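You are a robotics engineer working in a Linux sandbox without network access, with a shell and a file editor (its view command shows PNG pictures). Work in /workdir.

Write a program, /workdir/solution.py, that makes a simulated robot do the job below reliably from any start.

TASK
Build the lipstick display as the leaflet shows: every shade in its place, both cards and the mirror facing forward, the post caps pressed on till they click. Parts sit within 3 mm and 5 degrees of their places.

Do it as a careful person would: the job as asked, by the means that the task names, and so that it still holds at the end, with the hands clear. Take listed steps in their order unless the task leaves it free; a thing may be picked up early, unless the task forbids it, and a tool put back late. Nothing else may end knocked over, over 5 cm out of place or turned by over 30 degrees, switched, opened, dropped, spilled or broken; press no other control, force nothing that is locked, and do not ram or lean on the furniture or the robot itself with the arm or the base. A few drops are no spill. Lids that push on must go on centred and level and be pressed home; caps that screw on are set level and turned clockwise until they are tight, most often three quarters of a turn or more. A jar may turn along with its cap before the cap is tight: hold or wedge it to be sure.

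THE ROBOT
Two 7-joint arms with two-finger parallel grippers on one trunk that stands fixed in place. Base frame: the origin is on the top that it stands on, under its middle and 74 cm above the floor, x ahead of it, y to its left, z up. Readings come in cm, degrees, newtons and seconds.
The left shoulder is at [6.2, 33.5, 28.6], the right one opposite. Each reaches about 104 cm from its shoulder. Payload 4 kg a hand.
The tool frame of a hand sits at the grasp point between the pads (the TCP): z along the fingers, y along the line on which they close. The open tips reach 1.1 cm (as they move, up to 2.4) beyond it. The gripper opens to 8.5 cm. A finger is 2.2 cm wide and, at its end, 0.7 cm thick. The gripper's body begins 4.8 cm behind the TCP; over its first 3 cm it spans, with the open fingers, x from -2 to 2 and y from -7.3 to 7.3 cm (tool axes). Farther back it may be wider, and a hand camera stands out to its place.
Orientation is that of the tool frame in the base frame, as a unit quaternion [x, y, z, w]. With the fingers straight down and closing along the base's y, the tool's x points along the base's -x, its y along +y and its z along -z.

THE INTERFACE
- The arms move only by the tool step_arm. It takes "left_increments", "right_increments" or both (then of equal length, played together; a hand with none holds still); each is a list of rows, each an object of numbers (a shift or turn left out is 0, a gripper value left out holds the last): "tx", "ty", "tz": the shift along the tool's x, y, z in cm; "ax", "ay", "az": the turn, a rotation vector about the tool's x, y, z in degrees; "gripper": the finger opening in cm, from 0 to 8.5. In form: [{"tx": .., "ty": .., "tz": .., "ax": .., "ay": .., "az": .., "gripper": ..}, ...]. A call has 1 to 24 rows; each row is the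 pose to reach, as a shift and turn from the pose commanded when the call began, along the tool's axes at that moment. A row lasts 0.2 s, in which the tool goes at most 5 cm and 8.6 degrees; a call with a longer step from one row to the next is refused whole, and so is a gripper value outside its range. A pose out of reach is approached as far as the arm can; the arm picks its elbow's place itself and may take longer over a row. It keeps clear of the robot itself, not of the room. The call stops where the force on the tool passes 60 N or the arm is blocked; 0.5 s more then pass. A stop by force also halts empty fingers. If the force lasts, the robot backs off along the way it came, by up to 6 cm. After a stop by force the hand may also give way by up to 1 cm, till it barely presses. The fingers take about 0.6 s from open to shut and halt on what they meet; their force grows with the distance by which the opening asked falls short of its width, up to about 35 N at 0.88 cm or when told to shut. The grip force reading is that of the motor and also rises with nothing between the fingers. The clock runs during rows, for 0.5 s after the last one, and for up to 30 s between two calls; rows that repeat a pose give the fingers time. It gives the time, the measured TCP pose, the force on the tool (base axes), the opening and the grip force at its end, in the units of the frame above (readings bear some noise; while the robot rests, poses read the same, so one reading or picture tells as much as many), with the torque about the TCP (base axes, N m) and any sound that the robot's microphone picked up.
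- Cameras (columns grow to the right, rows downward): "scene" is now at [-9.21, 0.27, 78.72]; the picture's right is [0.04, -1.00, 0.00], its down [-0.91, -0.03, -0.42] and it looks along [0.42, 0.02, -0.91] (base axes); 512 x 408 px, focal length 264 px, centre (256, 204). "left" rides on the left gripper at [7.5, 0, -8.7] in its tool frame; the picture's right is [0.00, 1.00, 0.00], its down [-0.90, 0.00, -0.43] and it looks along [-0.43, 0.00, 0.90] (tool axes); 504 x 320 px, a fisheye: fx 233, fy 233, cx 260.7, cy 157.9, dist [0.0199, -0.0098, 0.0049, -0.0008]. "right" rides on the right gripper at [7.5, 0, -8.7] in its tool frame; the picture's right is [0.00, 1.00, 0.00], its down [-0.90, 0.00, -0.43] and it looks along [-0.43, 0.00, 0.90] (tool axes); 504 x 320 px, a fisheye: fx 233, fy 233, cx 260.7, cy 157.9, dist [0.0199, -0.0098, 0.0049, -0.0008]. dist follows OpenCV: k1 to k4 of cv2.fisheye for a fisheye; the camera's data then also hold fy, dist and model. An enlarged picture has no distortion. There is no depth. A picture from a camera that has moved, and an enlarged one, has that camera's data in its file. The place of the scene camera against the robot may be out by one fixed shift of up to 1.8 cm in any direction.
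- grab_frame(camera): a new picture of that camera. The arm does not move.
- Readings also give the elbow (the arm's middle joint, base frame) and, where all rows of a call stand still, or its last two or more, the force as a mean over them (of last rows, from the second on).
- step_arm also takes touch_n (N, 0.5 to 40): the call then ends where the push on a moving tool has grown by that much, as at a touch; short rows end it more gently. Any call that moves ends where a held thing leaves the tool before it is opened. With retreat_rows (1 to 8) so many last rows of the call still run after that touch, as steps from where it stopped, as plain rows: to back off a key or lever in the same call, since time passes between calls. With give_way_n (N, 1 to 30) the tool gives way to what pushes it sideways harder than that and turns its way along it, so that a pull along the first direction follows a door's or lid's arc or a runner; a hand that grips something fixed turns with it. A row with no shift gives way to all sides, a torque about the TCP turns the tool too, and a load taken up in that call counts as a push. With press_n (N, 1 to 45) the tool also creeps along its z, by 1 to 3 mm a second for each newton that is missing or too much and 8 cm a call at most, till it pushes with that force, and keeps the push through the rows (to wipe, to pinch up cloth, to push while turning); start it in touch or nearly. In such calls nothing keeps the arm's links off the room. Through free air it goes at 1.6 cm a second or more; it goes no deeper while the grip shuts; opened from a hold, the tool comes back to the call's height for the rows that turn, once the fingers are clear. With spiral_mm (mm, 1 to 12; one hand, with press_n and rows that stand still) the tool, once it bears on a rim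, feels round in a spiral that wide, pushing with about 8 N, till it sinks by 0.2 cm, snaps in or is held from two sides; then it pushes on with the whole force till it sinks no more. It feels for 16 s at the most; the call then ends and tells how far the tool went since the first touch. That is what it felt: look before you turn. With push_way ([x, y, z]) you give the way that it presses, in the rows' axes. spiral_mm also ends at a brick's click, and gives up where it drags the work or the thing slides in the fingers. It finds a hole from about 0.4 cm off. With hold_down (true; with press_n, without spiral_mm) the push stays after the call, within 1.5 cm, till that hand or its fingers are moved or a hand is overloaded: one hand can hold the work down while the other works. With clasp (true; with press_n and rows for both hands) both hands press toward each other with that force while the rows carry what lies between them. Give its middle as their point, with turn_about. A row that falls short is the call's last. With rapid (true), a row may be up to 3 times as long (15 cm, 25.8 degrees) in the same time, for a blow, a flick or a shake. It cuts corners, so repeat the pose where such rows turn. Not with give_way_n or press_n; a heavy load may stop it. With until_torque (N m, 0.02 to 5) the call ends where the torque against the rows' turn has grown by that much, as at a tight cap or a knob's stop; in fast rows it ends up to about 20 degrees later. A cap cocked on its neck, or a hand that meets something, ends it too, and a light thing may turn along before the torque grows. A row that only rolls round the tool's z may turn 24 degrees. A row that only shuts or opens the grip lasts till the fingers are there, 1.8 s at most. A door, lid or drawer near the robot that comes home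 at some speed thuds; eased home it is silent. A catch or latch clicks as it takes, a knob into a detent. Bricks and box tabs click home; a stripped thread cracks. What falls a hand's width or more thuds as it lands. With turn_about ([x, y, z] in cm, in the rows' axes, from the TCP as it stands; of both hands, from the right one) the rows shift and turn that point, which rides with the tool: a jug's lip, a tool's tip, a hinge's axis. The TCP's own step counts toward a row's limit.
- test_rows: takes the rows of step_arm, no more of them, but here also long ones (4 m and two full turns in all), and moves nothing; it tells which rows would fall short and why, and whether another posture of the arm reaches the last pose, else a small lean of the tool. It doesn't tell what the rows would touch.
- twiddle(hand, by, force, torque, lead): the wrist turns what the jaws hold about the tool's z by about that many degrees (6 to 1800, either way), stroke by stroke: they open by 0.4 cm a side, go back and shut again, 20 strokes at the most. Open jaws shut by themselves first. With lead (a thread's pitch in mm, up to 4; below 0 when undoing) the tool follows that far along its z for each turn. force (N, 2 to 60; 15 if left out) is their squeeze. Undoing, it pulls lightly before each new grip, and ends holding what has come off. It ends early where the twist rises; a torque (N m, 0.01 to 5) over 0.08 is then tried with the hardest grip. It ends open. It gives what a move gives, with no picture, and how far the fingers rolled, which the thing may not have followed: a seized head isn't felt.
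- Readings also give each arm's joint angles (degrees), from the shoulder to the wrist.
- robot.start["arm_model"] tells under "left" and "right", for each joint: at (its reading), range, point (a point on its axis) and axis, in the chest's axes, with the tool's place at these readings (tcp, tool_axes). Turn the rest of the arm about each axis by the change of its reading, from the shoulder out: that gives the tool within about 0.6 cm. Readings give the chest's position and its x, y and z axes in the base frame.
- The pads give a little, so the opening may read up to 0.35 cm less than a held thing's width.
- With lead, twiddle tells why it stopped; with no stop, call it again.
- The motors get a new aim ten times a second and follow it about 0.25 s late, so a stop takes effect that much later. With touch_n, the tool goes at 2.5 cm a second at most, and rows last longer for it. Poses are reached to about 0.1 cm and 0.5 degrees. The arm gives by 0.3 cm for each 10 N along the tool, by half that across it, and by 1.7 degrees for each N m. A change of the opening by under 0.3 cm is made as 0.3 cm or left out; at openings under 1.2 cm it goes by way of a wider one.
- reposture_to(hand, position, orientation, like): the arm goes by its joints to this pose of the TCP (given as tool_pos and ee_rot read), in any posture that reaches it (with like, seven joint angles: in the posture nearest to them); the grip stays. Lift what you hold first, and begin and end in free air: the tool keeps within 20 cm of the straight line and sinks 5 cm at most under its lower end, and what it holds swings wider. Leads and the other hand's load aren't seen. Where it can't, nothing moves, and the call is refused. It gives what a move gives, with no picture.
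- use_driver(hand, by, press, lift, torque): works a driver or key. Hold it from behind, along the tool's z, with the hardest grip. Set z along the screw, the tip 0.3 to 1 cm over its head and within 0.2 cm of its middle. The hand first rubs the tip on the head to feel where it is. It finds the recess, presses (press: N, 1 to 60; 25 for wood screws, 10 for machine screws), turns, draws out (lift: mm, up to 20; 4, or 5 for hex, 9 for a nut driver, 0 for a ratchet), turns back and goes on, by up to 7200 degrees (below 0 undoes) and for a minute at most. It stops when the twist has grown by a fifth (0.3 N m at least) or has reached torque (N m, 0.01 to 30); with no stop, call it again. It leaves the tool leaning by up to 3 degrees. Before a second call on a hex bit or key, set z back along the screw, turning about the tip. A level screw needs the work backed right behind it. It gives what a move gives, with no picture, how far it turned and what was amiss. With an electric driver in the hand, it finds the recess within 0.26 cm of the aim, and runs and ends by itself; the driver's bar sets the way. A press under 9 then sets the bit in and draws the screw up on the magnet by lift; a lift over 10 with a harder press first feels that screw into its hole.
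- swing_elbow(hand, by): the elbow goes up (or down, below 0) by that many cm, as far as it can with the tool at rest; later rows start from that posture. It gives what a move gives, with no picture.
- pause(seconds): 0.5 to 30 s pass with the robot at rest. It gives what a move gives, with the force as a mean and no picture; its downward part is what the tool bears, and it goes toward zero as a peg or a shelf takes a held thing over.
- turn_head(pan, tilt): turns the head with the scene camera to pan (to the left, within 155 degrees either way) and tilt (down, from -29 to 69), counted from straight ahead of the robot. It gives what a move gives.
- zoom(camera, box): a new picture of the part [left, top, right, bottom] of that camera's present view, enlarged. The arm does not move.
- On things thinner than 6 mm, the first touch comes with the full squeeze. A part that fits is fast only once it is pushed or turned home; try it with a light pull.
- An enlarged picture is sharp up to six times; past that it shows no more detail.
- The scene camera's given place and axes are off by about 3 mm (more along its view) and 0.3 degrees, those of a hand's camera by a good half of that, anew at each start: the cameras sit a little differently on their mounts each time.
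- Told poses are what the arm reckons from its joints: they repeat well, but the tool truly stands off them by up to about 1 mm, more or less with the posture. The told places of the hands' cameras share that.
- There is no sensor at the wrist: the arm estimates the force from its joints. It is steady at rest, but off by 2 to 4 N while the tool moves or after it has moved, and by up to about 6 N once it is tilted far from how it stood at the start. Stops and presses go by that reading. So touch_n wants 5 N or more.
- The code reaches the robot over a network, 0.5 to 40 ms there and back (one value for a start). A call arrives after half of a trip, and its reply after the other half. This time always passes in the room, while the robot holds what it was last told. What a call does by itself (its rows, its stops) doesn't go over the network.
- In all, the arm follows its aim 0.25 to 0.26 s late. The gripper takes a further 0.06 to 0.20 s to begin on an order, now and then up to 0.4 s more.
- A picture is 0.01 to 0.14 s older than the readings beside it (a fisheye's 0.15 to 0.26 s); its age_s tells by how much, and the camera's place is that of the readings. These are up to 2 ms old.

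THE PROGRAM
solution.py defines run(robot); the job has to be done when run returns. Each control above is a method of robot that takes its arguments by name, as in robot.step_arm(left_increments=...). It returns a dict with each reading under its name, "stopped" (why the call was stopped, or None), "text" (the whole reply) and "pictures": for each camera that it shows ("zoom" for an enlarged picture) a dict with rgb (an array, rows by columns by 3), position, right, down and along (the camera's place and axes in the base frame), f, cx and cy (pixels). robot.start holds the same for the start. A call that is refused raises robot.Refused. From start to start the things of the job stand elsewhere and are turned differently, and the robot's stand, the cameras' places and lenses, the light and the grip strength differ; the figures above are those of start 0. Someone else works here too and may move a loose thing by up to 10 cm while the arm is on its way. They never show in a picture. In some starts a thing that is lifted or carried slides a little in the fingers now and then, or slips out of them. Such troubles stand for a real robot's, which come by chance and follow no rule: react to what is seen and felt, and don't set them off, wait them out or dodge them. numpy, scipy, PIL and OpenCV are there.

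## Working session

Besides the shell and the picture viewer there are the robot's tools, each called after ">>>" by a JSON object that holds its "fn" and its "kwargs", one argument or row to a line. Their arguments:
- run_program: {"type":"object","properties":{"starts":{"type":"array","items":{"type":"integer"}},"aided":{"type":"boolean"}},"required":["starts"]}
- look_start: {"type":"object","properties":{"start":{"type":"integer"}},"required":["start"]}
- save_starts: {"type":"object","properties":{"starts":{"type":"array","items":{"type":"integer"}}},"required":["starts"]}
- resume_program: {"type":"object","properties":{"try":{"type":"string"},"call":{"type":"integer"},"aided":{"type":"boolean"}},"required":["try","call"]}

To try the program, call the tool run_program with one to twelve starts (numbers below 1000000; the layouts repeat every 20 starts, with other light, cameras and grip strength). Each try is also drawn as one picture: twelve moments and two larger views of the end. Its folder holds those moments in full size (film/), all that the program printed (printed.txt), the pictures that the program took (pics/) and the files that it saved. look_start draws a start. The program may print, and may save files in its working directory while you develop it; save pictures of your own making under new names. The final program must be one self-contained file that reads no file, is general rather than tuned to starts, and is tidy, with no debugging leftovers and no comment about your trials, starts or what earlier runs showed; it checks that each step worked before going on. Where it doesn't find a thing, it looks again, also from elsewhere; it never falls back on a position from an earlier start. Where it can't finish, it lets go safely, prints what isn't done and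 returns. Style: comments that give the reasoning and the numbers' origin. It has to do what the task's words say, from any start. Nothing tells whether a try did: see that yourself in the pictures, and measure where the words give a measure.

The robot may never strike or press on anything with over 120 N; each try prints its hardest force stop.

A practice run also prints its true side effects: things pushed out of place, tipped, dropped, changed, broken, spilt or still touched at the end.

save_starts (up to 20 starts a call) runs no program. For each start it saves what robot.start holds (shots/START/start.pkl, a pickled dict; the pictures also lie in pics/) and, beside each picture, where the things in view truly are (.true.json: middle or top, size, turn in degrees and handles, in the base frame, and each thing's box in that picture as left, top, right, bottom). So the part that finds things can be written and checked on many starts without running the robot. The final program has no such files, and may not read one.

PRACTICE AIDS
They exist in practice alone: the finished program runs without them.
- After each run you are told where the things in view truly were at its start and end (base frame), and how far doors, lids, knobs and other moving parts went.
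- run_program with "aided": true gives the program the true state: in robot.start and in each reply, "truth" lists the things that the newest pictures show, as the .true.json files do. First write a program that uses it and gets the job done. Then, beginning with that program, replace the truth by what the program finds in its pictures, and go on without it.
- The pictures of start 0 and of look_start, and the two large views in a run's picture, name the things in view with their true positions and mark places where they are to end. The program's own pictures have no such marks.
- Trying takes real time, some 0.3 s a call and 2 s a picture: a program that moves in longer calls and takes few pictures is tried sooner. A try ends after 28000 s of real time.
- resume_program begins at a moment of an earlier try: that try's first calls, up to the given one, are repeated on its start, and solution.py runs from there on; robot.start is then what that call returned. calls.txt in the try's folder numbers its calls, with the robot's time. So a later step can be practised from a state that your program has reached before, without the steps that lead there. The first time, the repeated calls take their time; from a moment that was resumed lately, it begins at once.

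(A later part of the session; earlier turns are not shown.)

```bash
cd /workdir; cat src/f_fit.py src/g_search.py src/h_plan.py
```

```text
# ---------------------------------------------------------------------------------------------------------------------
# Fitting a shape to the edges in pictures
# ---------------------------------------------------------------------------------------------------------------------

def moved(frame, change):
    """The frame after a small change: a shift (first three numbers) and a turn along its own axes."""
    return frame @ shift(*change[:3]) @ turn(*change[3:])


class Edges:
    """The edges of a shape that one view should show, and how sharply the picture changes to either side of them."""
    STEP = 0.5      # pixels between two samples across an edge

    def __init__(self, view, solids, frame, reach, screens=()):
        eye = carry(inverse(frame), view.eye)
        points, ways = map(np.vstack, zip(*(solid.edges(eye) for solid in solids if solid.sharp)))
        world = carry(frame, points)
        pixels = view.pixels(world)
        along = view.pixels(carry(frame, points + 0.01 * unit(ways))) - pixels
        scale = view.focal / norm(world - view.eye)     # pixels in a cm
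        keep = view.holds(pixels, 6) & (norm(along) > 0.002 * scale)        # an edge seen end-on tells nothing
        for solid in placed(solids, frame) + view.fingers + list(screens):
            keep[keep] = ~solid.hides(world[keep], view.eye)
        self.view, self.points, self.pixels, self.scale = view, points[keep], pixels[keep], scale[keep]
        along = unit(along[keep])
        self.across = along[:, ::-1] * (1, -1)
        half = int(reach * scale.mean() / self.STEP) + 6
        self.steps = np.arange(-half, half + 1) * self.STEP
        self.slope = np.zeros((len(self.points), len(self.steps)))
        if len(self.points):
            spots = self.pixels[:, None] + self.steps[:, None] * self.across[:, None]
            profile = np.mean([sample(view.smooth, spots + tap * along[:, None]) for tap in (-3, -1.5, 0, 1.5, 3)], 0)
            self.slope[:, 1:-1] = norm(profile[:, 2:] - profile[:, :-2])
        # Weak and strong edges count nearly alike: gloss makes some very strong, and shade hides others.
        crest = cv2.dilate(self.slope, np.ones((1, 3))) == self.slope if len(self.points) else False
        self.crests = np.where(crest, self.slope ** 2 / (self.slope ** 2 + view.grain ** 2), 0)

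    def offsets(self, frame, camera=None):
        """How far across themselves the edges move in the picture when the shape takes this pose."""
        return ((self.view.pixels(carry(frame, self.points), camera) - self.pixels) * self.across).sum(-1)

    def match(self, frame, window):
        """Takes for each point the best edge within about window cm of where this pose puts it."""
        spread = np.maximum(window * self.scale, 1.2)[:, None]
        worth = self.crests * np.exp(-0.5 * ((self.steps - self.offsets(frame)[:, None]) / spread) ** 2)
        rows, best = np.arange(len(worth)), np.clip(worth.argmax(1), 1, len(self.steps) - 2)
        before, at, after = (self.slope[rows, best + i] for i in (-1, 0, 1))
        vertex = np.clip((after - before) / (2 * np.maximum(2 * at - before - after, 1e-9)), -1, 1)
        self.found, self.worth = self.steps[best] + self.STEP * vertex, worth[rows, best]

    def misses(self, frame, camera=None):
        """The matched edges' distances from the shape at this pose, in cm."""
        return (self.offsets(frame, camera) - self.found) / self.scale * np.sqrt(self.worth)


def fit(solids, frame, views, reach, screens=()):
    """The pose near frame at which the solids' edges lie best on those of the views, and the share of edges found.

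    reach tells for each shift and turn along the frame's axes how far off the pose may be; 0 holds it fixed."""
    reach, first = np.array(reach, float), frame
    free = np.flatnonzero(reach)

    def changed(numbers):
        change = np.zeros(6)
        change[free] = numbers
        return moved(first, change)

    size = max(norm(solid.frame[:3, 3]) + norm(solid.half) for solid in solids)
    span = min(norm(reach[:3]) + np.radians(norm(reach[3:])) * size, 1.5)
    seen = [edges for edges in (Edges(view, solids, frame, span, screens) for view in views) if len(edges.points)]
    if not seen:
        return frame, 0.0
    # First a search over the whole reach, with the edges' motion taken as linear, in rounds that narrow it down.
    rates = [np.array([edges.offsets(changed(step * 0.1)) * 10 for step in np.diag(reach[free])]) for edges in seen]
    count = max(int(6000 ** (1 / len(free))) // 2, 2)
    grid = np.array(list(itertools.product(np.linspace(-1, 1, 2 * min(count, 15) + 1), repeat=len(free))))
    numbers = np.zeros(len(free))
    for share in (1, 0.3):
        trials, score = numbers + share * grid, 0
        for edges, rate in zip(seen, rates):
            blur = max(share * np.abs(rate).max(0).mean() / count / edges.STEP / 2, 2)
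            worth = cv2.GaussianBlur(edges.crests, (0, 1), blur) * blur
            spots = np.clip((trials @ rate - edges.steps[0]) / edges.STEP + 0.5, 0, len(edges.steps) - 1).astype(int)
            score = score + worth[np.arange(len(worth)), spots].sum(1)
        numbers = trials[np.argmax(score * (1 - 0.03 * (trials ** 2).sum(1)))]
    numbers = numbers * reach[free]
    for window in (0.06, 0.04, 0.03):
        frame = changed(numbers)
        seen = [edges for edges in (Edges(view, solids, frame, 0.2, screens) for view in views) if len(edges.points)]
        if not seen:
            return first, 0.0
        for edges in seen:
            edges.match(frame, window)
        numbers = least_squares(
            lambda x: np.concatenate([edges.misses(changed(x)) for edges in seen] + [0.02 * x / reach[free]]),
            numbers, loss="soft_l1", f_scale=0.015, x_scale=reach[free]).x
    return changed(numbers), float(np.concatenate([edges.worth for edges in seen]).mean())


def support(solids, frame, views, screens):
    """How many more of the solids' edges the views bear out than not."""
    seen = [edges for edges in (Edges(view, solids, frame, 0.2, screens) for view in views) if len(edges.points)]
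    for edges in seen:
        edges.match(frame, 0.04)
    return sum((2 * edges.worth - 1).sum() for edges in seen)


# ---------------------------------------------------------------------------------------------------------------------
# Searching the table by colour
# ---------------------------------------------------------------------------------------------------------------------

TABLE_LOW, TABLE_HIGH = (-14, -72), (74, 76)


def table_colour(view):
    """The bare table's colour in a view: that of the lighter ones among its nearly grey pixels."""
    rgb = view.rgb[::6, ::6].reshape(-1, 3) + 4.0
    red, blue = np.log(rgb[:, 0] / rgb[:, 1]), np.log(rgb[:, 2] / rgb[:, 1])
    grey = rgb[(np.abs(red) < 0.25) & (np.abs(blue + 0.08) < 0.28)]
    grey = grey if len(grey) > 50 else rgb
    low, high = np.percentile(grey[:, 1], (50, 90))
    return np.median(grey[(grey[:, 1] >= low) & (grey[:, 1] <= high)], axis=0) - 4


def likeness(view, colour):
    """How well each pixel fits a colour, from 0 to 1. Light and gloss change a colour's hue least."""
    if colour not in view.likenesses:
        rgb = cv2.GaussianBlur((view.rgb / table_colour(view)).astype(np.float32), (0, 0), 0.7)
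        light = rgb.max(-1) + 0.02
        tint = (rgb[..., ::2] - rgb[..., 1:2]) / light[..., None]
        if colour == "dark":
            misfit = (light / 0.25) ** 2 + (norm(tint) * light / 0.05) ** 2
        elif colour == "bare":
            misfit = (np.log(light / 0.95) / 0.2) ** 2 + (norm(tint) / 0.04) ** 2
        elif colour == "tinted":
            misfit = (0.3 / (norm(tint) + 1e-3)) ** 2
        elif colour == "speckled":
            blur = 0.3 * view.focal / view.eye[2]       # the wands' tips are 0.3 cm thick
            spread = cv2.GaussianBlur(np.abs(light - cv2.GaussianBlur(light, (0, 0), blur)), (0, 0), blur)
            misfit = (0.16 / (spread + 1e-3)) ** 2 + (norm(cv2.GaussianBlur(tint, (0, 0), blur)) / 0.1) ** 2
        else:
            model = np.array(COLOURS[colour])
            aim = (model[::2] - model[1]) / model.max()
            strength, hue = norm(aim), unit(aim)
            misfit = ((tint @ hue - strength) / (0.02 + 0.15 * strength)) ** 2 + (np.log(light / model.max()) / 0.2) ** 2 \
                + (tint @ (hue[1], -hue[0]) / (0.07 if colour in ("gold", "wood") else 0.03)) ** 2
        view.likenesses[colour] = (255 / (1 + (misfit / 4) ** 2)).astype(np.uint8)       # bytes, to save memory
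    return view.likenesses[colour] / np.float32(255)


def agreement(thing, frame, views):
    """How well the views show the colours that tell a thing's ends, sides or shade apart; 1 if it has none."""
    result = 1.0
    for patch in thing.tells:
        points, shown = carry(frame, patch.points), []
        for view in views:
            pixels = view.pixels(points)
            seen = view.holds(pixels) & ~np.any([solid.hides(points, view.eye) for solid in placed(thing.solids, frame)], 0)
            shown += list(sample(likeness(view, patch.colour), pixels[None])[0, seen])
        if shown:
            result *= (np.mean(shown) if patch.wanted else 1 - np.mean(shown)) ** (1 / len(thing.tells))
    return result


class Chart:
    """What several views show of the table at a given height, laid over one another."""
    CELL = 0.2
    PLANE = 1.5     # about the middle of a lying thing

    def __init__(self, views, low=TABLE_LOW, high=TABLE_HIGH):
        self.views, self.low, self.layers = views, low, {}
        self.shape = tuple(np.rint(np.subtract(high, low) / self.CELL).astype(int) + 1)
        self.places = low + self.CELL * np.stack(np.indices(self.shape), -1)

    def spread(self, view, image, height=PLANE):
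        """An image in the view's pixels, as it falls on the cells at this height."""
        lens = np.array([[view.focal, 0, view.middle[0]], [0, view.focal, view.middle[1]], [0, 0, 1]])
        cells = np.array([[0, self.CELL, self.low[0]], [self.CELL, 0, self.low[1]], [0, 0, height], [0, 0, 1]])
        return cv2.warpPerspective(image, lens @ inverse(view.camera)[:3] @ cells, self.shape[::-1],
                                   flags=cv2.INTER_LINEAR | cv2.WARP_INVERSE_MAP)

    def layer(self, colour, height):
        if (colour, height) not in self.layers:
            total = sum(self.spread(view, np.dstack([likeness(view, colour) * view.weight, view.weight]), height)
                        for view in self.views)
            self.layers[colour, height] = total[..., 0] / (total[..., 1] + 0.05)
        return self.layers[colour, height]

    def score(self, patches, stance):
        """For each cell, how well a thing that stood there, turned like stance, would explain the colours."""
        result = np.ones(self.shape, np.float32)
        for patch in patches:
            mean = np.zeros(self.shape, np.float32)
            for x, y, z in carry(stance, patch.points):
                step = np.array([[1, 0, y / self.CELL], [0, 1, x / self.CELL]])
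                mean += cv2.warpAffine(self.layer(patch.colour, round(z * 5) / 5), step, self.shape[::-1],
                                       flags=cv2.INTER_NEAREST | cv2.WARP_INVERSE_MAP) / len(patch.points)
            result *= mean if patch.wanted else 1 - mean
        return np.maximum(result, 0) ** (1 / sum(patch.wanted for patch in patches))

    def search(self, patches, stances, taken=(), count=1):
        """Scores and poses for the likeliest places outside the solids that are taken."""
        scores = np.array([self.score(patches, stance) for stance in stances])
        best, found = scores.max(0), []
        while len(found) < count and best.max() > 0:
            cell = np.unravel_index(best.argmax(), self.shape)
            if all(solid.gaps(np.r_[self.places[cell], 1]) > 0.5 for solid in taken):
                found.append((float(best[cell]), shift(*self.places[cell]) @ stances[scores[:, cell[0], cell[1]].argmax()]))
            best[norm(self.places - self.places[cell]) < 2] = 0
        return found

    def slopes(self, view, height=PLANE):
        """A view's slope in each cell as a complex number. Its angle is doubled, so that an edge counts the same
        whichever side is the lighter one."""
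        down, across = np.gradient(self.spread(view, view.smooth, height), axis=(0, 1))
        squares = ((down + 1j * across) ** 2).sum(-1)
        return squares / np.sqrt(np.abs(squares) + 1e-6)

    def changes(self, earlier, known):
        """Places, the largest first, where most views show edges that are neither in the earlier views from the same
        stations nor within the known solids."""
        total, weights, five = 0, 0.1, np.ones((5, 5))
        for view, old in zip(self.views, earlier):
            weight = self.spread(view, view.weight * view.beside(known))
            weight *= cv2.erode(weight * self.spread(old, old.weight), five) > 0
            now, before = np.abs(self.slopes(view)), cv2.dilate(np.abs(self.slopes(old)), np.ones((3, 3)))
            total += weight * cv2.dilate(np.float32(now > 2 * view.grain + 1.3 * before) * (weight > 0), five)
            weights += weight
        _, _, stats, middles = cv2.connectedComponentsWithStats(cv2.dilate(np.uint8(total > weights / 2), five))
        areas = stats[1:, cv2.CC_STAT_AREA] * self.CELL ** 2      # a cap, the smallest part, makes 18 square cm
        return [self.low + self.CELL * middles[1 + i, ::-1] for i in np.argsort(-areas) if areas[i] > 6]


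def scan(solids, stances, views, spot, known):
    """For each stance: how well the solids' edges can lie on those of the views within 4 cm of the spot, and where.
    Each view is spread out at every whole cm of height, so that a shift of the stance is the same shift of cells."""
    chart, reach = Chart(views, spot - 14, spot + 14), int(4 / Chart.CELL)
    scores = np.zeros((len(stances), 2 * reach + 1, 2 * reach + 1), np.float32)
    for view in views:
        fields, mask = [], view.weight * view.beside(known)
        for height in range(int(POST_TOP) + 5):
            free, slopes = cv2.erode(chart.spread(view, mask, height), np.ones((3, 3))) > 0, chart.slopes(view, height)
            slopes *= free * np.abs(slopes) / (np.abs(slopes) ** 2 + (5 * view.grain) ** 2)
            fields.append(cv2.GaussianBlur(np.float32(np.dstack([slopes.real, slopes.imag, free])), (0, 0), 0.6))
        windows = np.lib.stride_tricks.sliding_window_view(np.array(fields), scores.shape[1:], (1, 2))
        for score, stance in zip(scores, stances):
            shape = placed(solids, shift(*spot) @ stance)
            points, ways = map(np.vstack, zip(*(solid.edges(view.eye) for solid in shape if solid.sharp)))
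            seen = ~np.any([solid.hides(points, view.eye) for solid in shape], axis=0)
            rays, heights = np.array([points, points + ways])[:, seen] - view.eye, np.rint(points[seen, 2]).astype(int)
            starts, ends = view.eye[:2] + rays[..., :2] * (heights[:, None] - view.eye[2]) / rays[..., 2:]
            across = -((ends - starts) @ (1, 1j)) ** 2 / (norm(ends - starts) + 1e-6)
            rows, columns = np.clip(np.rint((starts - chart.low) / Chart.CELL).astype(int) - reach, 0, windows.shape[1] - 1).T
            # An edge that should show and does not counts against the stance.
            weights = np.float32([across.real, across.imag, -0.2 * np.abs(across)]).T
            score += np.tensordot(weights, windows[heights.clip(0, len(fields) - 1), rows, columns])
    cells = [np.array(np.unravel_index(score.argmax(), score.shape)) for score in scores]
    return [(float(score.max()), shift(*spot + (cell - reach) * Chart.CELL) @ stance)
            for score, cell, stance in zip(scores, cells, stances)]


# ---------------------------------------------------------------------------------------------------------------------
# Choosing arm, grasp and way
# ---------------------------------------------------------------------------------------------------------------------

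LET_GO = 0.6        # the fingers open by this much more than a thing's width to let go of it
ROOMY, TIGHT = (2.0,), (1.3, 0.7)       # the room to keep round hand and load on the way
OVER_PARTS = 9.5    # whatever travels stays above this height: the tallest loose part is 7.8 cm


def cloud_of(things):
    """Points on the things' surfaces, sorted by y so that those near a place are quickly cut out."""
    points = np.vstack([carry(thing.pose, thing.skin) for thing in things if thing.pose is not None])
    return np.asfortranarray(points[np.argsort(points[:, 1])])


def lowest(solids, hand):
    rows = hand[2] @ np.array([solid.frame for solid in solids])
    return np.min(rows[:, 3] - (np.abs(rows[:, :3]) * [solid.half for solid in solids]).sum(1))


def clearance(solids, hand, cloud, enough=1.0):
    """The gap between solids that ride on the hand and the cloud's points, or enough if it is wider."""
    if lowest(solids, hand) < 0.1:
        return -1.0
    frames = hand @ np.array([solid.frame for solid in solids])
    extents = np.einsum("nij,nj->ni", np.abs(frames[:, :3, :3]), [solid.half for solid in solids]) + enough
    lows, highs = frames[:, :3, 3] - extents, frames[:, :3, 3] + extents

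    def within(points, low, high):
        x, _, z = (points := points[slice(*np.searchsorted(points[:, 1], (low[1], high[1])))]).T
        return points[(x > low[0]) & (x < high[0]) & (z > low[2]) & (z < high[2])]

    cloud = within(cloud, lows.min(0), highs.max(0))
    for solid, low, high in zip(solids, lows, highs) if len(cloud) else ():
        near = within(cloud, low, high)
        if len(near) and enough > 0:
            enough = min(enough, solid.gaps(carry(inverse(hand), near)).min())
    return enough


def strain(arm, hand, opening, cloud, limit=np.inf):
    """How awkward a pose is for an arm, by its posture and the room around the hand; infinite if over the limit."""
    if hand[2, 2] > -0.4:       # leaning by over 65 degrees, the wrist would come near the table
        return np.inf
    cost = norm(hand[:2, 3] - arm.shoulder[:2]) / 50 + 2 * max(FOLDED + 2 - norm(wrist_of(hand) - arm.shoulder), 0) \
        + max(14 - arm.headroom(hand), 0) / 2
    for rise in (0, 4, 8):
        wrist_turn = arm.wrist_turn(shift(z=rise) @ hand) if cost < limit else None
        if wrist_turn is None or abs(wrist_turn) > 165:
            return np.inf
        cost += (wrist_turn / 350) ** 2
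    gap = 1.0
    for rise in (0, 3, 6):
        gap = clearance(hand_solids(opening), shift(z=rise) @ hand, cloud, gap)
        if gap < 0.12 or cost + 6 * (1 - gap) ** 2 > limit:
            return np.inf
    return cost + 6 * (1 - gap) ** 2


@dataclass
class Plan:
    arm: Arm
    grasp: Grasp
    spin: np.ndarray        # the thing's turn about its own axis that the grasp counts from
    opening: float
    place: np.ndarray       # where the thing, so turned, is to be let go
    cost: float


def plan_move(arms, thing, start, places, cloud, barred):
    """The least awkward way to take a thing at start and bring it to one of the places, or None. barred lists arms with
    poses that they have turned out not to reach."""
    def rate(hand, opening, limit):
        if any(other is arm and norm((wrist_of(hand) - wrist_of(bad))[:2]) < 3 for other, bad in barred):
            return np.inf
        return strain(arm, hand, opening, cloud, limit)

    best = Plan(None, None, None, 0, None, np.inf)
    for grasp, arm in itertools.product(thing.low_grasps if lies(start) else thing.grasps, arms):
        put, goal = best.cost - grasp.cost - 0.4, None      # no way of taking it costs less than 0.4
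        for place in places if put > 0 else ():
            cost = rate(place @ grasp.hand, min(grasp.width + LET_GO, WIDE), put)
            put, goal = (cost, place) if cost < put else (put, goal)
        for (extra, toll), spin in itertools.product(((2.0, 0), (1.1, 1.0)), thing.spins() if goal is not None else ()):
            cost, opening = grasp.cost + put + toll, min(grasp.width + extra, WIDE)
            cost += rate(start @ spin @ grasp.hand, opening, best.cost - cost)
            if cost < best.cost:
                best = Plan(arm, grasp, spin, opening, goal, cost)
    return best if best.arm else None


def arch(arm, start, goal, solids, cloud, room):
    """Straight up and round the shoulder to a pose over the goal, as low as leaves this room all round; or None."""
    def raised(hand, height, most=np.inf):
        return shift(z=min(max(height - hand[2, 3], 0), arm.headroom(hand), most)) @ hand

    def free(hand, room=room):
        return clearance(solids, hand, cloud, room + 0.1) > room

    for height in range(int(min(start[2, 3], goal[2, 3])), 48):
        first, last = raised(start, height), raised(goal, height)
        if any(high[2, 3] > low[2, 3] + GROOVE + 0.5 and not free(high, 0.1) for low, high in ((start, first), (goal, last))):
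            break       # what is met past the depth of the deepest hole overhangs the way up
        if lowest(solids, last) > OVER_PARTS and free(last) and free(first):
            way = arm.swing(first, last)
            way = [raised(hand, height, 3 * min(i + 1, len(way) - 1 - i)) for i, hand in enumerate(way)]
            if all(arm.wrist_turn(hand) is not None and lowest(solids, hand) > OVER_PARTS and free(hand) for hand in way):
                return [first] + way
    return None


def sidestep(arm, hand, solids, cloud, length):
    """For a pose that may be hemmed in: a rise over the parts and the level step that gains most room; or None."""
    if not length:
        return []
    over = shift(z=max(OVER_PARTS + 0.5 - lowest(solids, hand), 0)) @ hand
    steps = [shift(*step) @ over for step in circle(length, 0)]
    steps = [step for step in steps if all(
        arm.wrist_turn(frame) is not None and clearance(solids, frame, cloud) > 0.1
        for frame in (between(over, step, share) for share in np.linspace(0, 1, length // 2 + 1)))]
    rooms = [min(clearance(solids, shift(z=z) @ step, cloud, 8) for z in (0, 8)) for step in steps]
    return [over, steps[np.argmax(rooms)]] if steps else None


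def ways(arm, start, goal, solids, cloud, rooms):
    """Lists of poses that lead from start to a pose over the goal, the roomiest and plainest first."""
    outs, backs = (lru_cache(partial(sidestep, arm, hand, solids, cloud)) for hand in (start, goal))
    for room, out, back in itertools.product(rooms, (0, 8, 16), (0, 8, 16)):
        if outs(out) is not None and backs(back) is not None:
            way = arch(arm, ([start] + outs(out))[-1], ([goal] + backs(back))[-1], solids, cloud, room)
            if way:
                yield outs(out) + way + backs(back)[::-1]
```

```bash
cd /workdir; cat src/i_scene.py
```

```text
# ---------------------------------------------------------------------------------------------------------------------
# The robot in its scene: travelling and looking
# ---------------------------------------------------------------------------------------------------------------------

SURVEY_HEIGHT = 36.0
CARRY_STEP = 1.0    # 5 cm/s: a post that is dropped at over 12 cm/s has the energy to topple
SEEN = 0.4          # a thing that is in view shows 0.6 to 0.9 of its edges


def nearest(views, frame):
    """The three views that show a place from nearest."""
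    place = frame[:3, 3]
    return sorted((view for view in views if view.holds(view.pixels(place))), key=lambda view: norm(view.eye - place))[:3]


def best_of(fits):
    return max(fits, key=lambda result: result[1])


def level(frame):
    """The upright frame at the same place."""
    return shift(*frame[:3, 3])


def facing_robot(thing, frame):
    """Of the turns that give a standing thing the same shape, the one with its face nearest to the robot."""
    yaw = yaw_of(frame)
    return frame @ turn(z=wrap(yaw, thing.period) - yaw) if thing.period and not lies(frame) else frame


@dataclass
class Hold:
    arm: Arm
    thing: Thing
    grip: np.ndarray        # the thing's pose in the tool frame
    width: float
    rests: list             # where it was taken from, and where else it may come to rest if it slips out

    @property
    def pose(self):
        return self.arm.pose @ self.grip

    def hand_at(self, frame):
        return frame @ inverse(self.grip)


class Scene:
    def __init__(self, robot):
        self.arms = [Arm(robot, side) for side in ("left", "right")]
        self.base, self.rack, self.leaflet = base(), rack(), leaflet()
        self.posts, self.mirror = [post(), post()], mirror()
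        self.header, self.strip = card("header card", 21.7, HEADER_HEIGHT, 2.6), card("shade strip", 21.6, 3.8, 1.3)
        self.riser, self.pot, self.caps = riser(), pot(), [cap(), cap()]
        self.glosses = [gloss(shade) for shade in GLOSS_SHADES]
        self.lipsticks = [lipstick(shade) for shade in LIPSTICK_SHADES]
        self.racked = [*self.posts, self.mirror, self.header, self.strip]
        self.loose = [self.riser, *self.glosses, *self.lipsticks, self.pot, *self.caps]
        self.body = robot_body(self.arms)
        self.things = [self.body, self.base, self.rack, self.leaflet, *self.racked, *self.loose]
        self.working = None     # the arm that is not parked
        self.hold = None
        self.done = set()       # the parts that are in their places
        self.first_views = []   # those of the survey
        self.bare = None        # how much each cell of the table looked bare in the survey
        self.table = None       # an outline that is known to lie on the table
        self.barred = {ROOMY: [], TIGHT: []}        # arms with poses that they have turned out not to reach

    def cloud(self, *without):
        return cloud_of(thing for thing in self.things if thing not in without)

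    def screens(self, *without):
        return [solid for thing in self.things if thing.pose is not None and thing not in without
                for solid in placed(thing.solids, thing.pose)]

    def engage(self, arm):
        """Only one arm is over the table at a time."""
        if self.working not in (None, arm):
            self.park(self.working)
        self.working = arm

    def can_go(self, arm, stops, solids, cloud, rooms=ROOMY):
        """Whether roomy ways lead from stop to stop, and the robot itself finds them within reach."""
        route = [arm.pose]
        for stop in stops:
            way = next(ways(arm, route[-1], stop, solids, cloud, rooms), None)
            if way is None:
                return False
            route += way + [stop]
        self.engage(arm)
        return arm.reaches(route[1:])

    def move(self, arm, way, **options):
        """A move through free air: nothing may stop it."""
        stopped = arm.follow(way, **options)
        self.check_hold()
        if stopped:
            raise Trouble(f"the {arm.side} arm was stopped: {stopped}")

    def check_hold(self):
        if self.hold and self.hold.arm.width < self.hold.width - 0.2:
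            hold, self.hold = self.hold, None
            below = [frame for frame in hold.rests if norm((frame - hold.pose)[:2, 3]) < 3]
            raise Lost(f"the {hold.thing.name} has slipped out of the fingers",
                       *below or [shift(z=-hold.pose[2, 3]) @ hold.pose])

    def travel(self, arm, goal, opening=None):
        """Goes up, across and down to the goal, on a way that the robot has found within reach beforehand."""
        self.engage(arm)
        load = placed(self.hold.thing.solids, self.hold.grip) if self.hold else []
        solids = moving_hand_solids(arm.width, arm.width if opening is None else opening) + load
        choices = itertools.islice(ways(arm, arm.pose, goal, solids, self.cloud(), ROOMY + TIGHT), 8)
        way = next((way for way in choices if arm.reaches(way + [goal])), None)
        for barred in self.barred.values():     # till it has arrived
            barred.append((arm, goal))
        if way is None:
            raise Trouble(f"the {arm.side} arm finds no free way")
        self.move(arm, way[:1])
        self.move(arm, way[1:], step=CARRY_STEP if self.hold else 4.0, grip=opening)
        arm.raise_elbow()
        self.move(arm, [way[-1], goal], step=2.5)
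        for barred in self.barred.values():
            barred.pop()
        arm.rest()

    def go_to_any(self, hands, opening):
        """Brings a hand to the one of these poses that is easiest to get to; tells whether there was one."""
        cloud = self.cloud()
        choices = [(strain(arm, hand, opening, cloud) + 3 * (arm is not self.working)
                    + norm(turn_of(inverse(arm.pose) @ hand)) / 180, arm, hand) for arm in self.arms for hand in hands]
        for cost, arm, hand in sorted(choices, key=lambda choice: choice[0])[:6]:
            if cost < 8 and self.can_go(arm, [hand], hand_solids(opening), cloud):
                self.travel(arm, hand, opening)
                return True
        return False

    def park(self, arm):
        """Out to the side, so far that the elbow leans away from the other arm."""
        self.travel(arm, shift(4, 72 * arm.sign, SURVEY_HEIGHT) @ fingers_down(-90 * arm.sign), WIDE)
        self.working = None

    def sweep(self, arm):
        """Views of this arm's half of the table."""
        self.travel(arm, shift(2, 57 * arm.sign, SURVEY_HEIGHT) @ fingers_down(-90 * arm.sign), WIDE)
        views = arm.look_round()
        for x, y in ((28, 60), (28, 44), (28, 28), (28, 12), (28, -4), (10, 12)):
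            self.travel(arm, shift(x, y * arm.sign, SURVEY_HEIGHT) @ fingers_down(90 * arm.sign), WIDE)
            views += arm.look_round()
        return views

    def survey(self):
        for arm in self.arms:
            self.move(arm, [shift(z=SURVEY_HEIGHT - arm.pose[2, 3]) @ arm.pose])
        self.park(self.arms[1])
        views = {arm: self.sweep(arm) for arm in self.arms}
        chart = Chart(sum(views.values(), []))
        for thing, reach in ((self.base, 6), (self.rack, 6), (self.leaflet, 30)):
            score, thing.pose = chart.search(thing.patches, [turn(z=yaw) for yaw in range(-reach, reach + 1, 2)])[0]
            if score < 0.4:
                raise Trouble(f"the {thing.name} is not to be seen")
        self.fill_rack()
        for arm in self.arms[::-1]:
            self.calibrate(arm, views[arm], arm is self.arms[-1])
        self.first_views = views = sum(views.values(), [])
        self.rack.pose, _ = fit(self.rack.solids, self.rack.pose, views, (0.8, 0.8, 0, 0, 0, 3))
        self.fill_rack()
        chart = Chart(views)
        for thing in self.loose:
            guesses = chart.search(thing.patches, thing.stances(), self.taken(thing), 3)
            found, quality = self.likeliest(thing, guesses, views)
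            thing.pose = facing_robot(thing, found) if quality > SEEN else None
        self.bare = chart.layer("bare", 0)
        # The floor may have the table's colour, but whatever lies between the things' feet is table.
        feet = self.cloud()
        self.table = cv2.convexHull(feet[feet[:, 2] < 1, :2].astype(np.float32))

    def fill_rack(self):
        for thing, place in zip(self.racked, RACK_PLACES):
            thing.pose = self.rack.pose @ shift(*place, RACK_FLOOR)

    def calibrate(self, arm, survey, first):
        """Finds how the camera sits on the hand, from views of the base with the hand turned all ways."""
        views, solids = [], self.base.solids
        self.engage(arm)
        for yaw, height in itertools.product(QUARTERS, (20, 32)):
            hand = self.base.pose @ shift(z=height) @ fingers_down(yaw) @ shift(x=height / 5 - 6)
            if strain(arm, hand, WIDE, self.cloud()) < 4 and clearance(hand_solids(WIDE), hand, self.cloud(), 2.5) > 2.2 \
                    and self.can_go(arm, [hand], hand_solids(WIDE), self.cloud(), ROOMY + TIGHT):
                self.travel(arm, hand, WIDE)
                views.append(arm.look(carry(self.base.pose, lattice((-8.5, 8.5), (-14, 14), [BASE_TOP]))))
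        views += [view for view in survey if view.holds(view.pixels(self.base.pose[:3, 3]), -100)]
        seen = []
        for view in views:
            own, _ = fit(solids, self.base.pose, [view], (0.9, 0.9, 0, 0, 0, 1.5))
            own, quality = fit(solids, own, [view], (0.2, 0.2, 0.5, 0.3, 0.3, 0.3))
            if quality > 0.45:
                seen.append(Edges(view, solids, own, 0.2))
                seen[-1].match(own, 0.03)
        if len(seen) < 4:
            raise Trouble("the base is not seen well enough to check the cameras")
        start = self.base.pose

        def misses(x):
            frame = moved(start, (*x[:2], 0, 0, 0, x[2]))
            return np.concatenate([edges.misses(frame, moved(edges.view.camera, x[3:])) for edges in seen])

        x = least_squares(misses, np.zeros(9), loss="soft_l1", f_scale=0.015).x
        found = moved(start, (*x[:2], 0, 0, 0, x[2]))
        if first:
            self.base.pose = found
        arm.offset = self.base.pose[:3, 3] - found[:3, 3]
        arm.mount = moved(arm.mount, x[3:])
        for view in survey:
            view.camera = shift(*arm.offset) @ moved(view.camera, x[3:])

    def taken(self, thing):
        """Where this thing cannot stand on the table, as something else is there."""
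        others = [other for other in self.loose + self.racked if other is not thing and other.pose is not None]
        return [solid for other in others for solid in placed(other.solids[:1], other.pose)] + \
            placed([box(18, 33, -1, 30)], self.base.pose) + placed([box(11, 25, -1, 30)], self.rack.pose) + \
            placed([box(16, 42, -1, 30, x=8)], self.leaflet.pose) + \
            [drum(9, -1, 30, *arm.shoulder[:2]) for arm in self.arms] + [drum(9, -1, 30), box(18, 5, -1, 30, x=-2)]

    def settle(self, thing, guess, views, reach, twist, lift=0):
        """The pose of a resting thing, which can only be off by a shift and a turn about the vertical. With a lift it
        may also be higher, and aslant if it lies."""
        way = guess[:3, np.argmax(thing.size)]
        frame = level(guess @ shift(*thing.middle)) @ turn(z=bearing_of(way) if abs(way[2]) < 0.9 else 0)
        twist = 0 if thing.period == 0 and abs(guess[2, 2]) > 0.99 else twist
        found, quality = fit(placed(thing.solids, inverse(frame) @ guess), frame, views,
                             (reach, reach, lift, 0, 10 * lift * (abs(way[2]) < 0.9), twist), self.screens(thing))
        return found @ inverse(frame) @ guess, quality

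    def likeliest(self, thing, guesses, views):
        """Of guesses scored by colour, the one that its edges bear out best, and the share of them that is found."""
        best = 0.0, None, 0.0
        for score, guess in sorted(guesses, key=lambda guess: -guess[0]):
            if score > max(best[0], 0.15):
                found, quality = self.settle(thing, guess, nearest(views, guess), 0.6, 15 if thing.period == 90 else 6)
                best = max(best, (score * quality, found, quality), key=lambda result: result[0])
        return best[1:]

    def look_at(self, arm, thing, frame, margin=0.6):
        return arm.look(carry(frame, thing.corners + margin * np.sign(thing.corners - thing.middle)))


# ---------------------------------------------------------------------------------------------------------------------
# Finding a thing again that has been moved or has fallen
# ---------------------------------------------------------------------------------------------------------------------

SURE = 0.5          # the share of edges from which on a thing is believed to be where nothing else vouches for it


def propped(thing, stance):
    """The stance on the table and on base or rack; a thing that lies may also have one end up on something."""
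    way = stance[:3, np.argmax(thing.size)]
    frames = [stance, shift(z=BASE_TOP - 0.15) @ stance]
    for pitch in (10, -10, 22, -22, 36, -36) if abs(way[2]) < 0.5 and thing.size.max() > 5 else ():
        frame = turn(*pitch * cross(way, UP)) @ stance
        frames.append(shift(*-carry(frame, thing.middle)[:2], -carry(frame, thing.skin)[:, 2].min()) @ frame)
    return frames


class Finder(Scene):
    def circle_round(self, thing, spot):
        """Close views of a spot from three sides, slanting by about 20 degrees so that they tell heights."""
        views, reach = [], thing.size.max() / 2 + 4
        for side in (0, 120, 240):
            cameras = [shift(*spot, 27) @ turn(z=side + aside) @ shift(x=-12) for aside in (0, 30, -30)]
            if self.go_to_any([camera @ fingers_down(yaw) @ shift(x=-CAMERA_MOUNT[0, 3])
                               for camera in cameras for yaw in (0, 40, -40, 80, -80)], WIDE):
                views.append(self.working.look(circle(reach, 1, *spot)))
        return views

    def parts_in_view(self, thing, margin):
        """The solids of the robot and of the other parts, grown by a margin for their shadows."""
        return [solid for other in [self.body] + self.racked + self.loose if other is not thing and other.pose is not None
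                for solid in placed(other.solids, other.pose, margin)]

    def guesses(self, thing, spot, views):
        """The likeliest ways in which a thing may rest near a spot."""
        step = min(45 / thing.size.max(), 15)       # its ends move by 0.4 cm from one turn to the next
        stances = [frame for stance in thing.resting([(0, 0), *thing.sides[:3]], step) for frame in propped(thing, stance)]
        found = sorted(scan(thing.solids, stances, views, spot, self.parts_in_view(thing, 0.1)), key=lambda guess: -guess[0])
        middles = [carry(frame, thing.middle) for _, frame in found]
        free = np.min([solid.gaps(middles) for solid in self.screens(thing) if solid.half.all()], axis=0) > 0.2
        found = list(itertools.compress(found, free))[:60]
        found = sorted(found, key=lambda guess: -max(guess[0], 0) * agreement(thing, guess[1], views))
        return [frame for _, frame in found[:10]]

    def identify(self, thing, frames, views):
        """Takes the pose near one of the frames that the views bear out, if there is one, and tells whether there is."""
        def best(frames):
            fits = [self.settle(thing, frame, views, 0.5, 6, 0.6) for frame in frames]
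            return max(fits, key=lambda fit: agreement(thing, fit[0], views)
                       * max(support([*thing.solids, *thing.marks], fit[0], views, self.screens(thing)), 0))

        if len(views) < 2 or not len(frames):
            return False
        found, quality = best(frames)
        if thing.marks:
            pivot = thing.solids[0].frame
            flips = [pivot @ turn(y=flip) @ inverse(pivot) for flip in (0, 180)[:1 + lies(found)]]
            found, quality = best([found @ flip @ turn(z=roll) for flip in flips for roll in QUARTERS])
        if quality > SURE and agreement(thing, found, views) > 0.24:
            thing.pose = found if thing.marks else facing_robot(thing, found)
            return True
        return False

    def find(self, thing):
        """Looks for a lost thing at its haunts, then wherever the table has changed, then wherever its colours show."""
        if thing.haunts and self.identify(thing, thing.haunts, self.circle_round(thing, thing.haunts[0][:2, 3])):
            return
        chart = Chart([view for arm in self.arms for view in self.sweep(arm)])
        self.check_neighbours(chart.views)
        emptied = [solid for other, place in zip(self.racked, RACK_PLACES)
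                   for solid in placed(other.solids, self.rack.pose @ shift(*place, RACK_FLOOR), 0.2)]
        spots = chart.changes(self.first_views, self.parts_in_view(thing, 0.8) + emptied)[:5]
        if thing.patches:
            spots += [frame[:2, 3] for _, frame in chart.search(thing.patches, thing.stances(), self.taken(thing), 3)]
        for spot in spots:
            views = self.circle_round(thing, spot)
            if self.identify(thing, self.guesses(thing, spot, views), views):
                return
        raise Trouble(f"the {thing.name} is nowhere to be seen")

    def check_neighbours(self, views):
        """A thing that falls may knock over others; those that the views miss at their places count as lost."""
        for thing in self.loose:
            if thing.pose is not None and thing not in self.done and len(near := nearest(views, thing.pose)) > 1:
                if self.settle(thing, thing.pose, near, 0.5, 3)[1] < SEEN:
                    thing.pose, thing.haunts = None, (thing.pose,)
```

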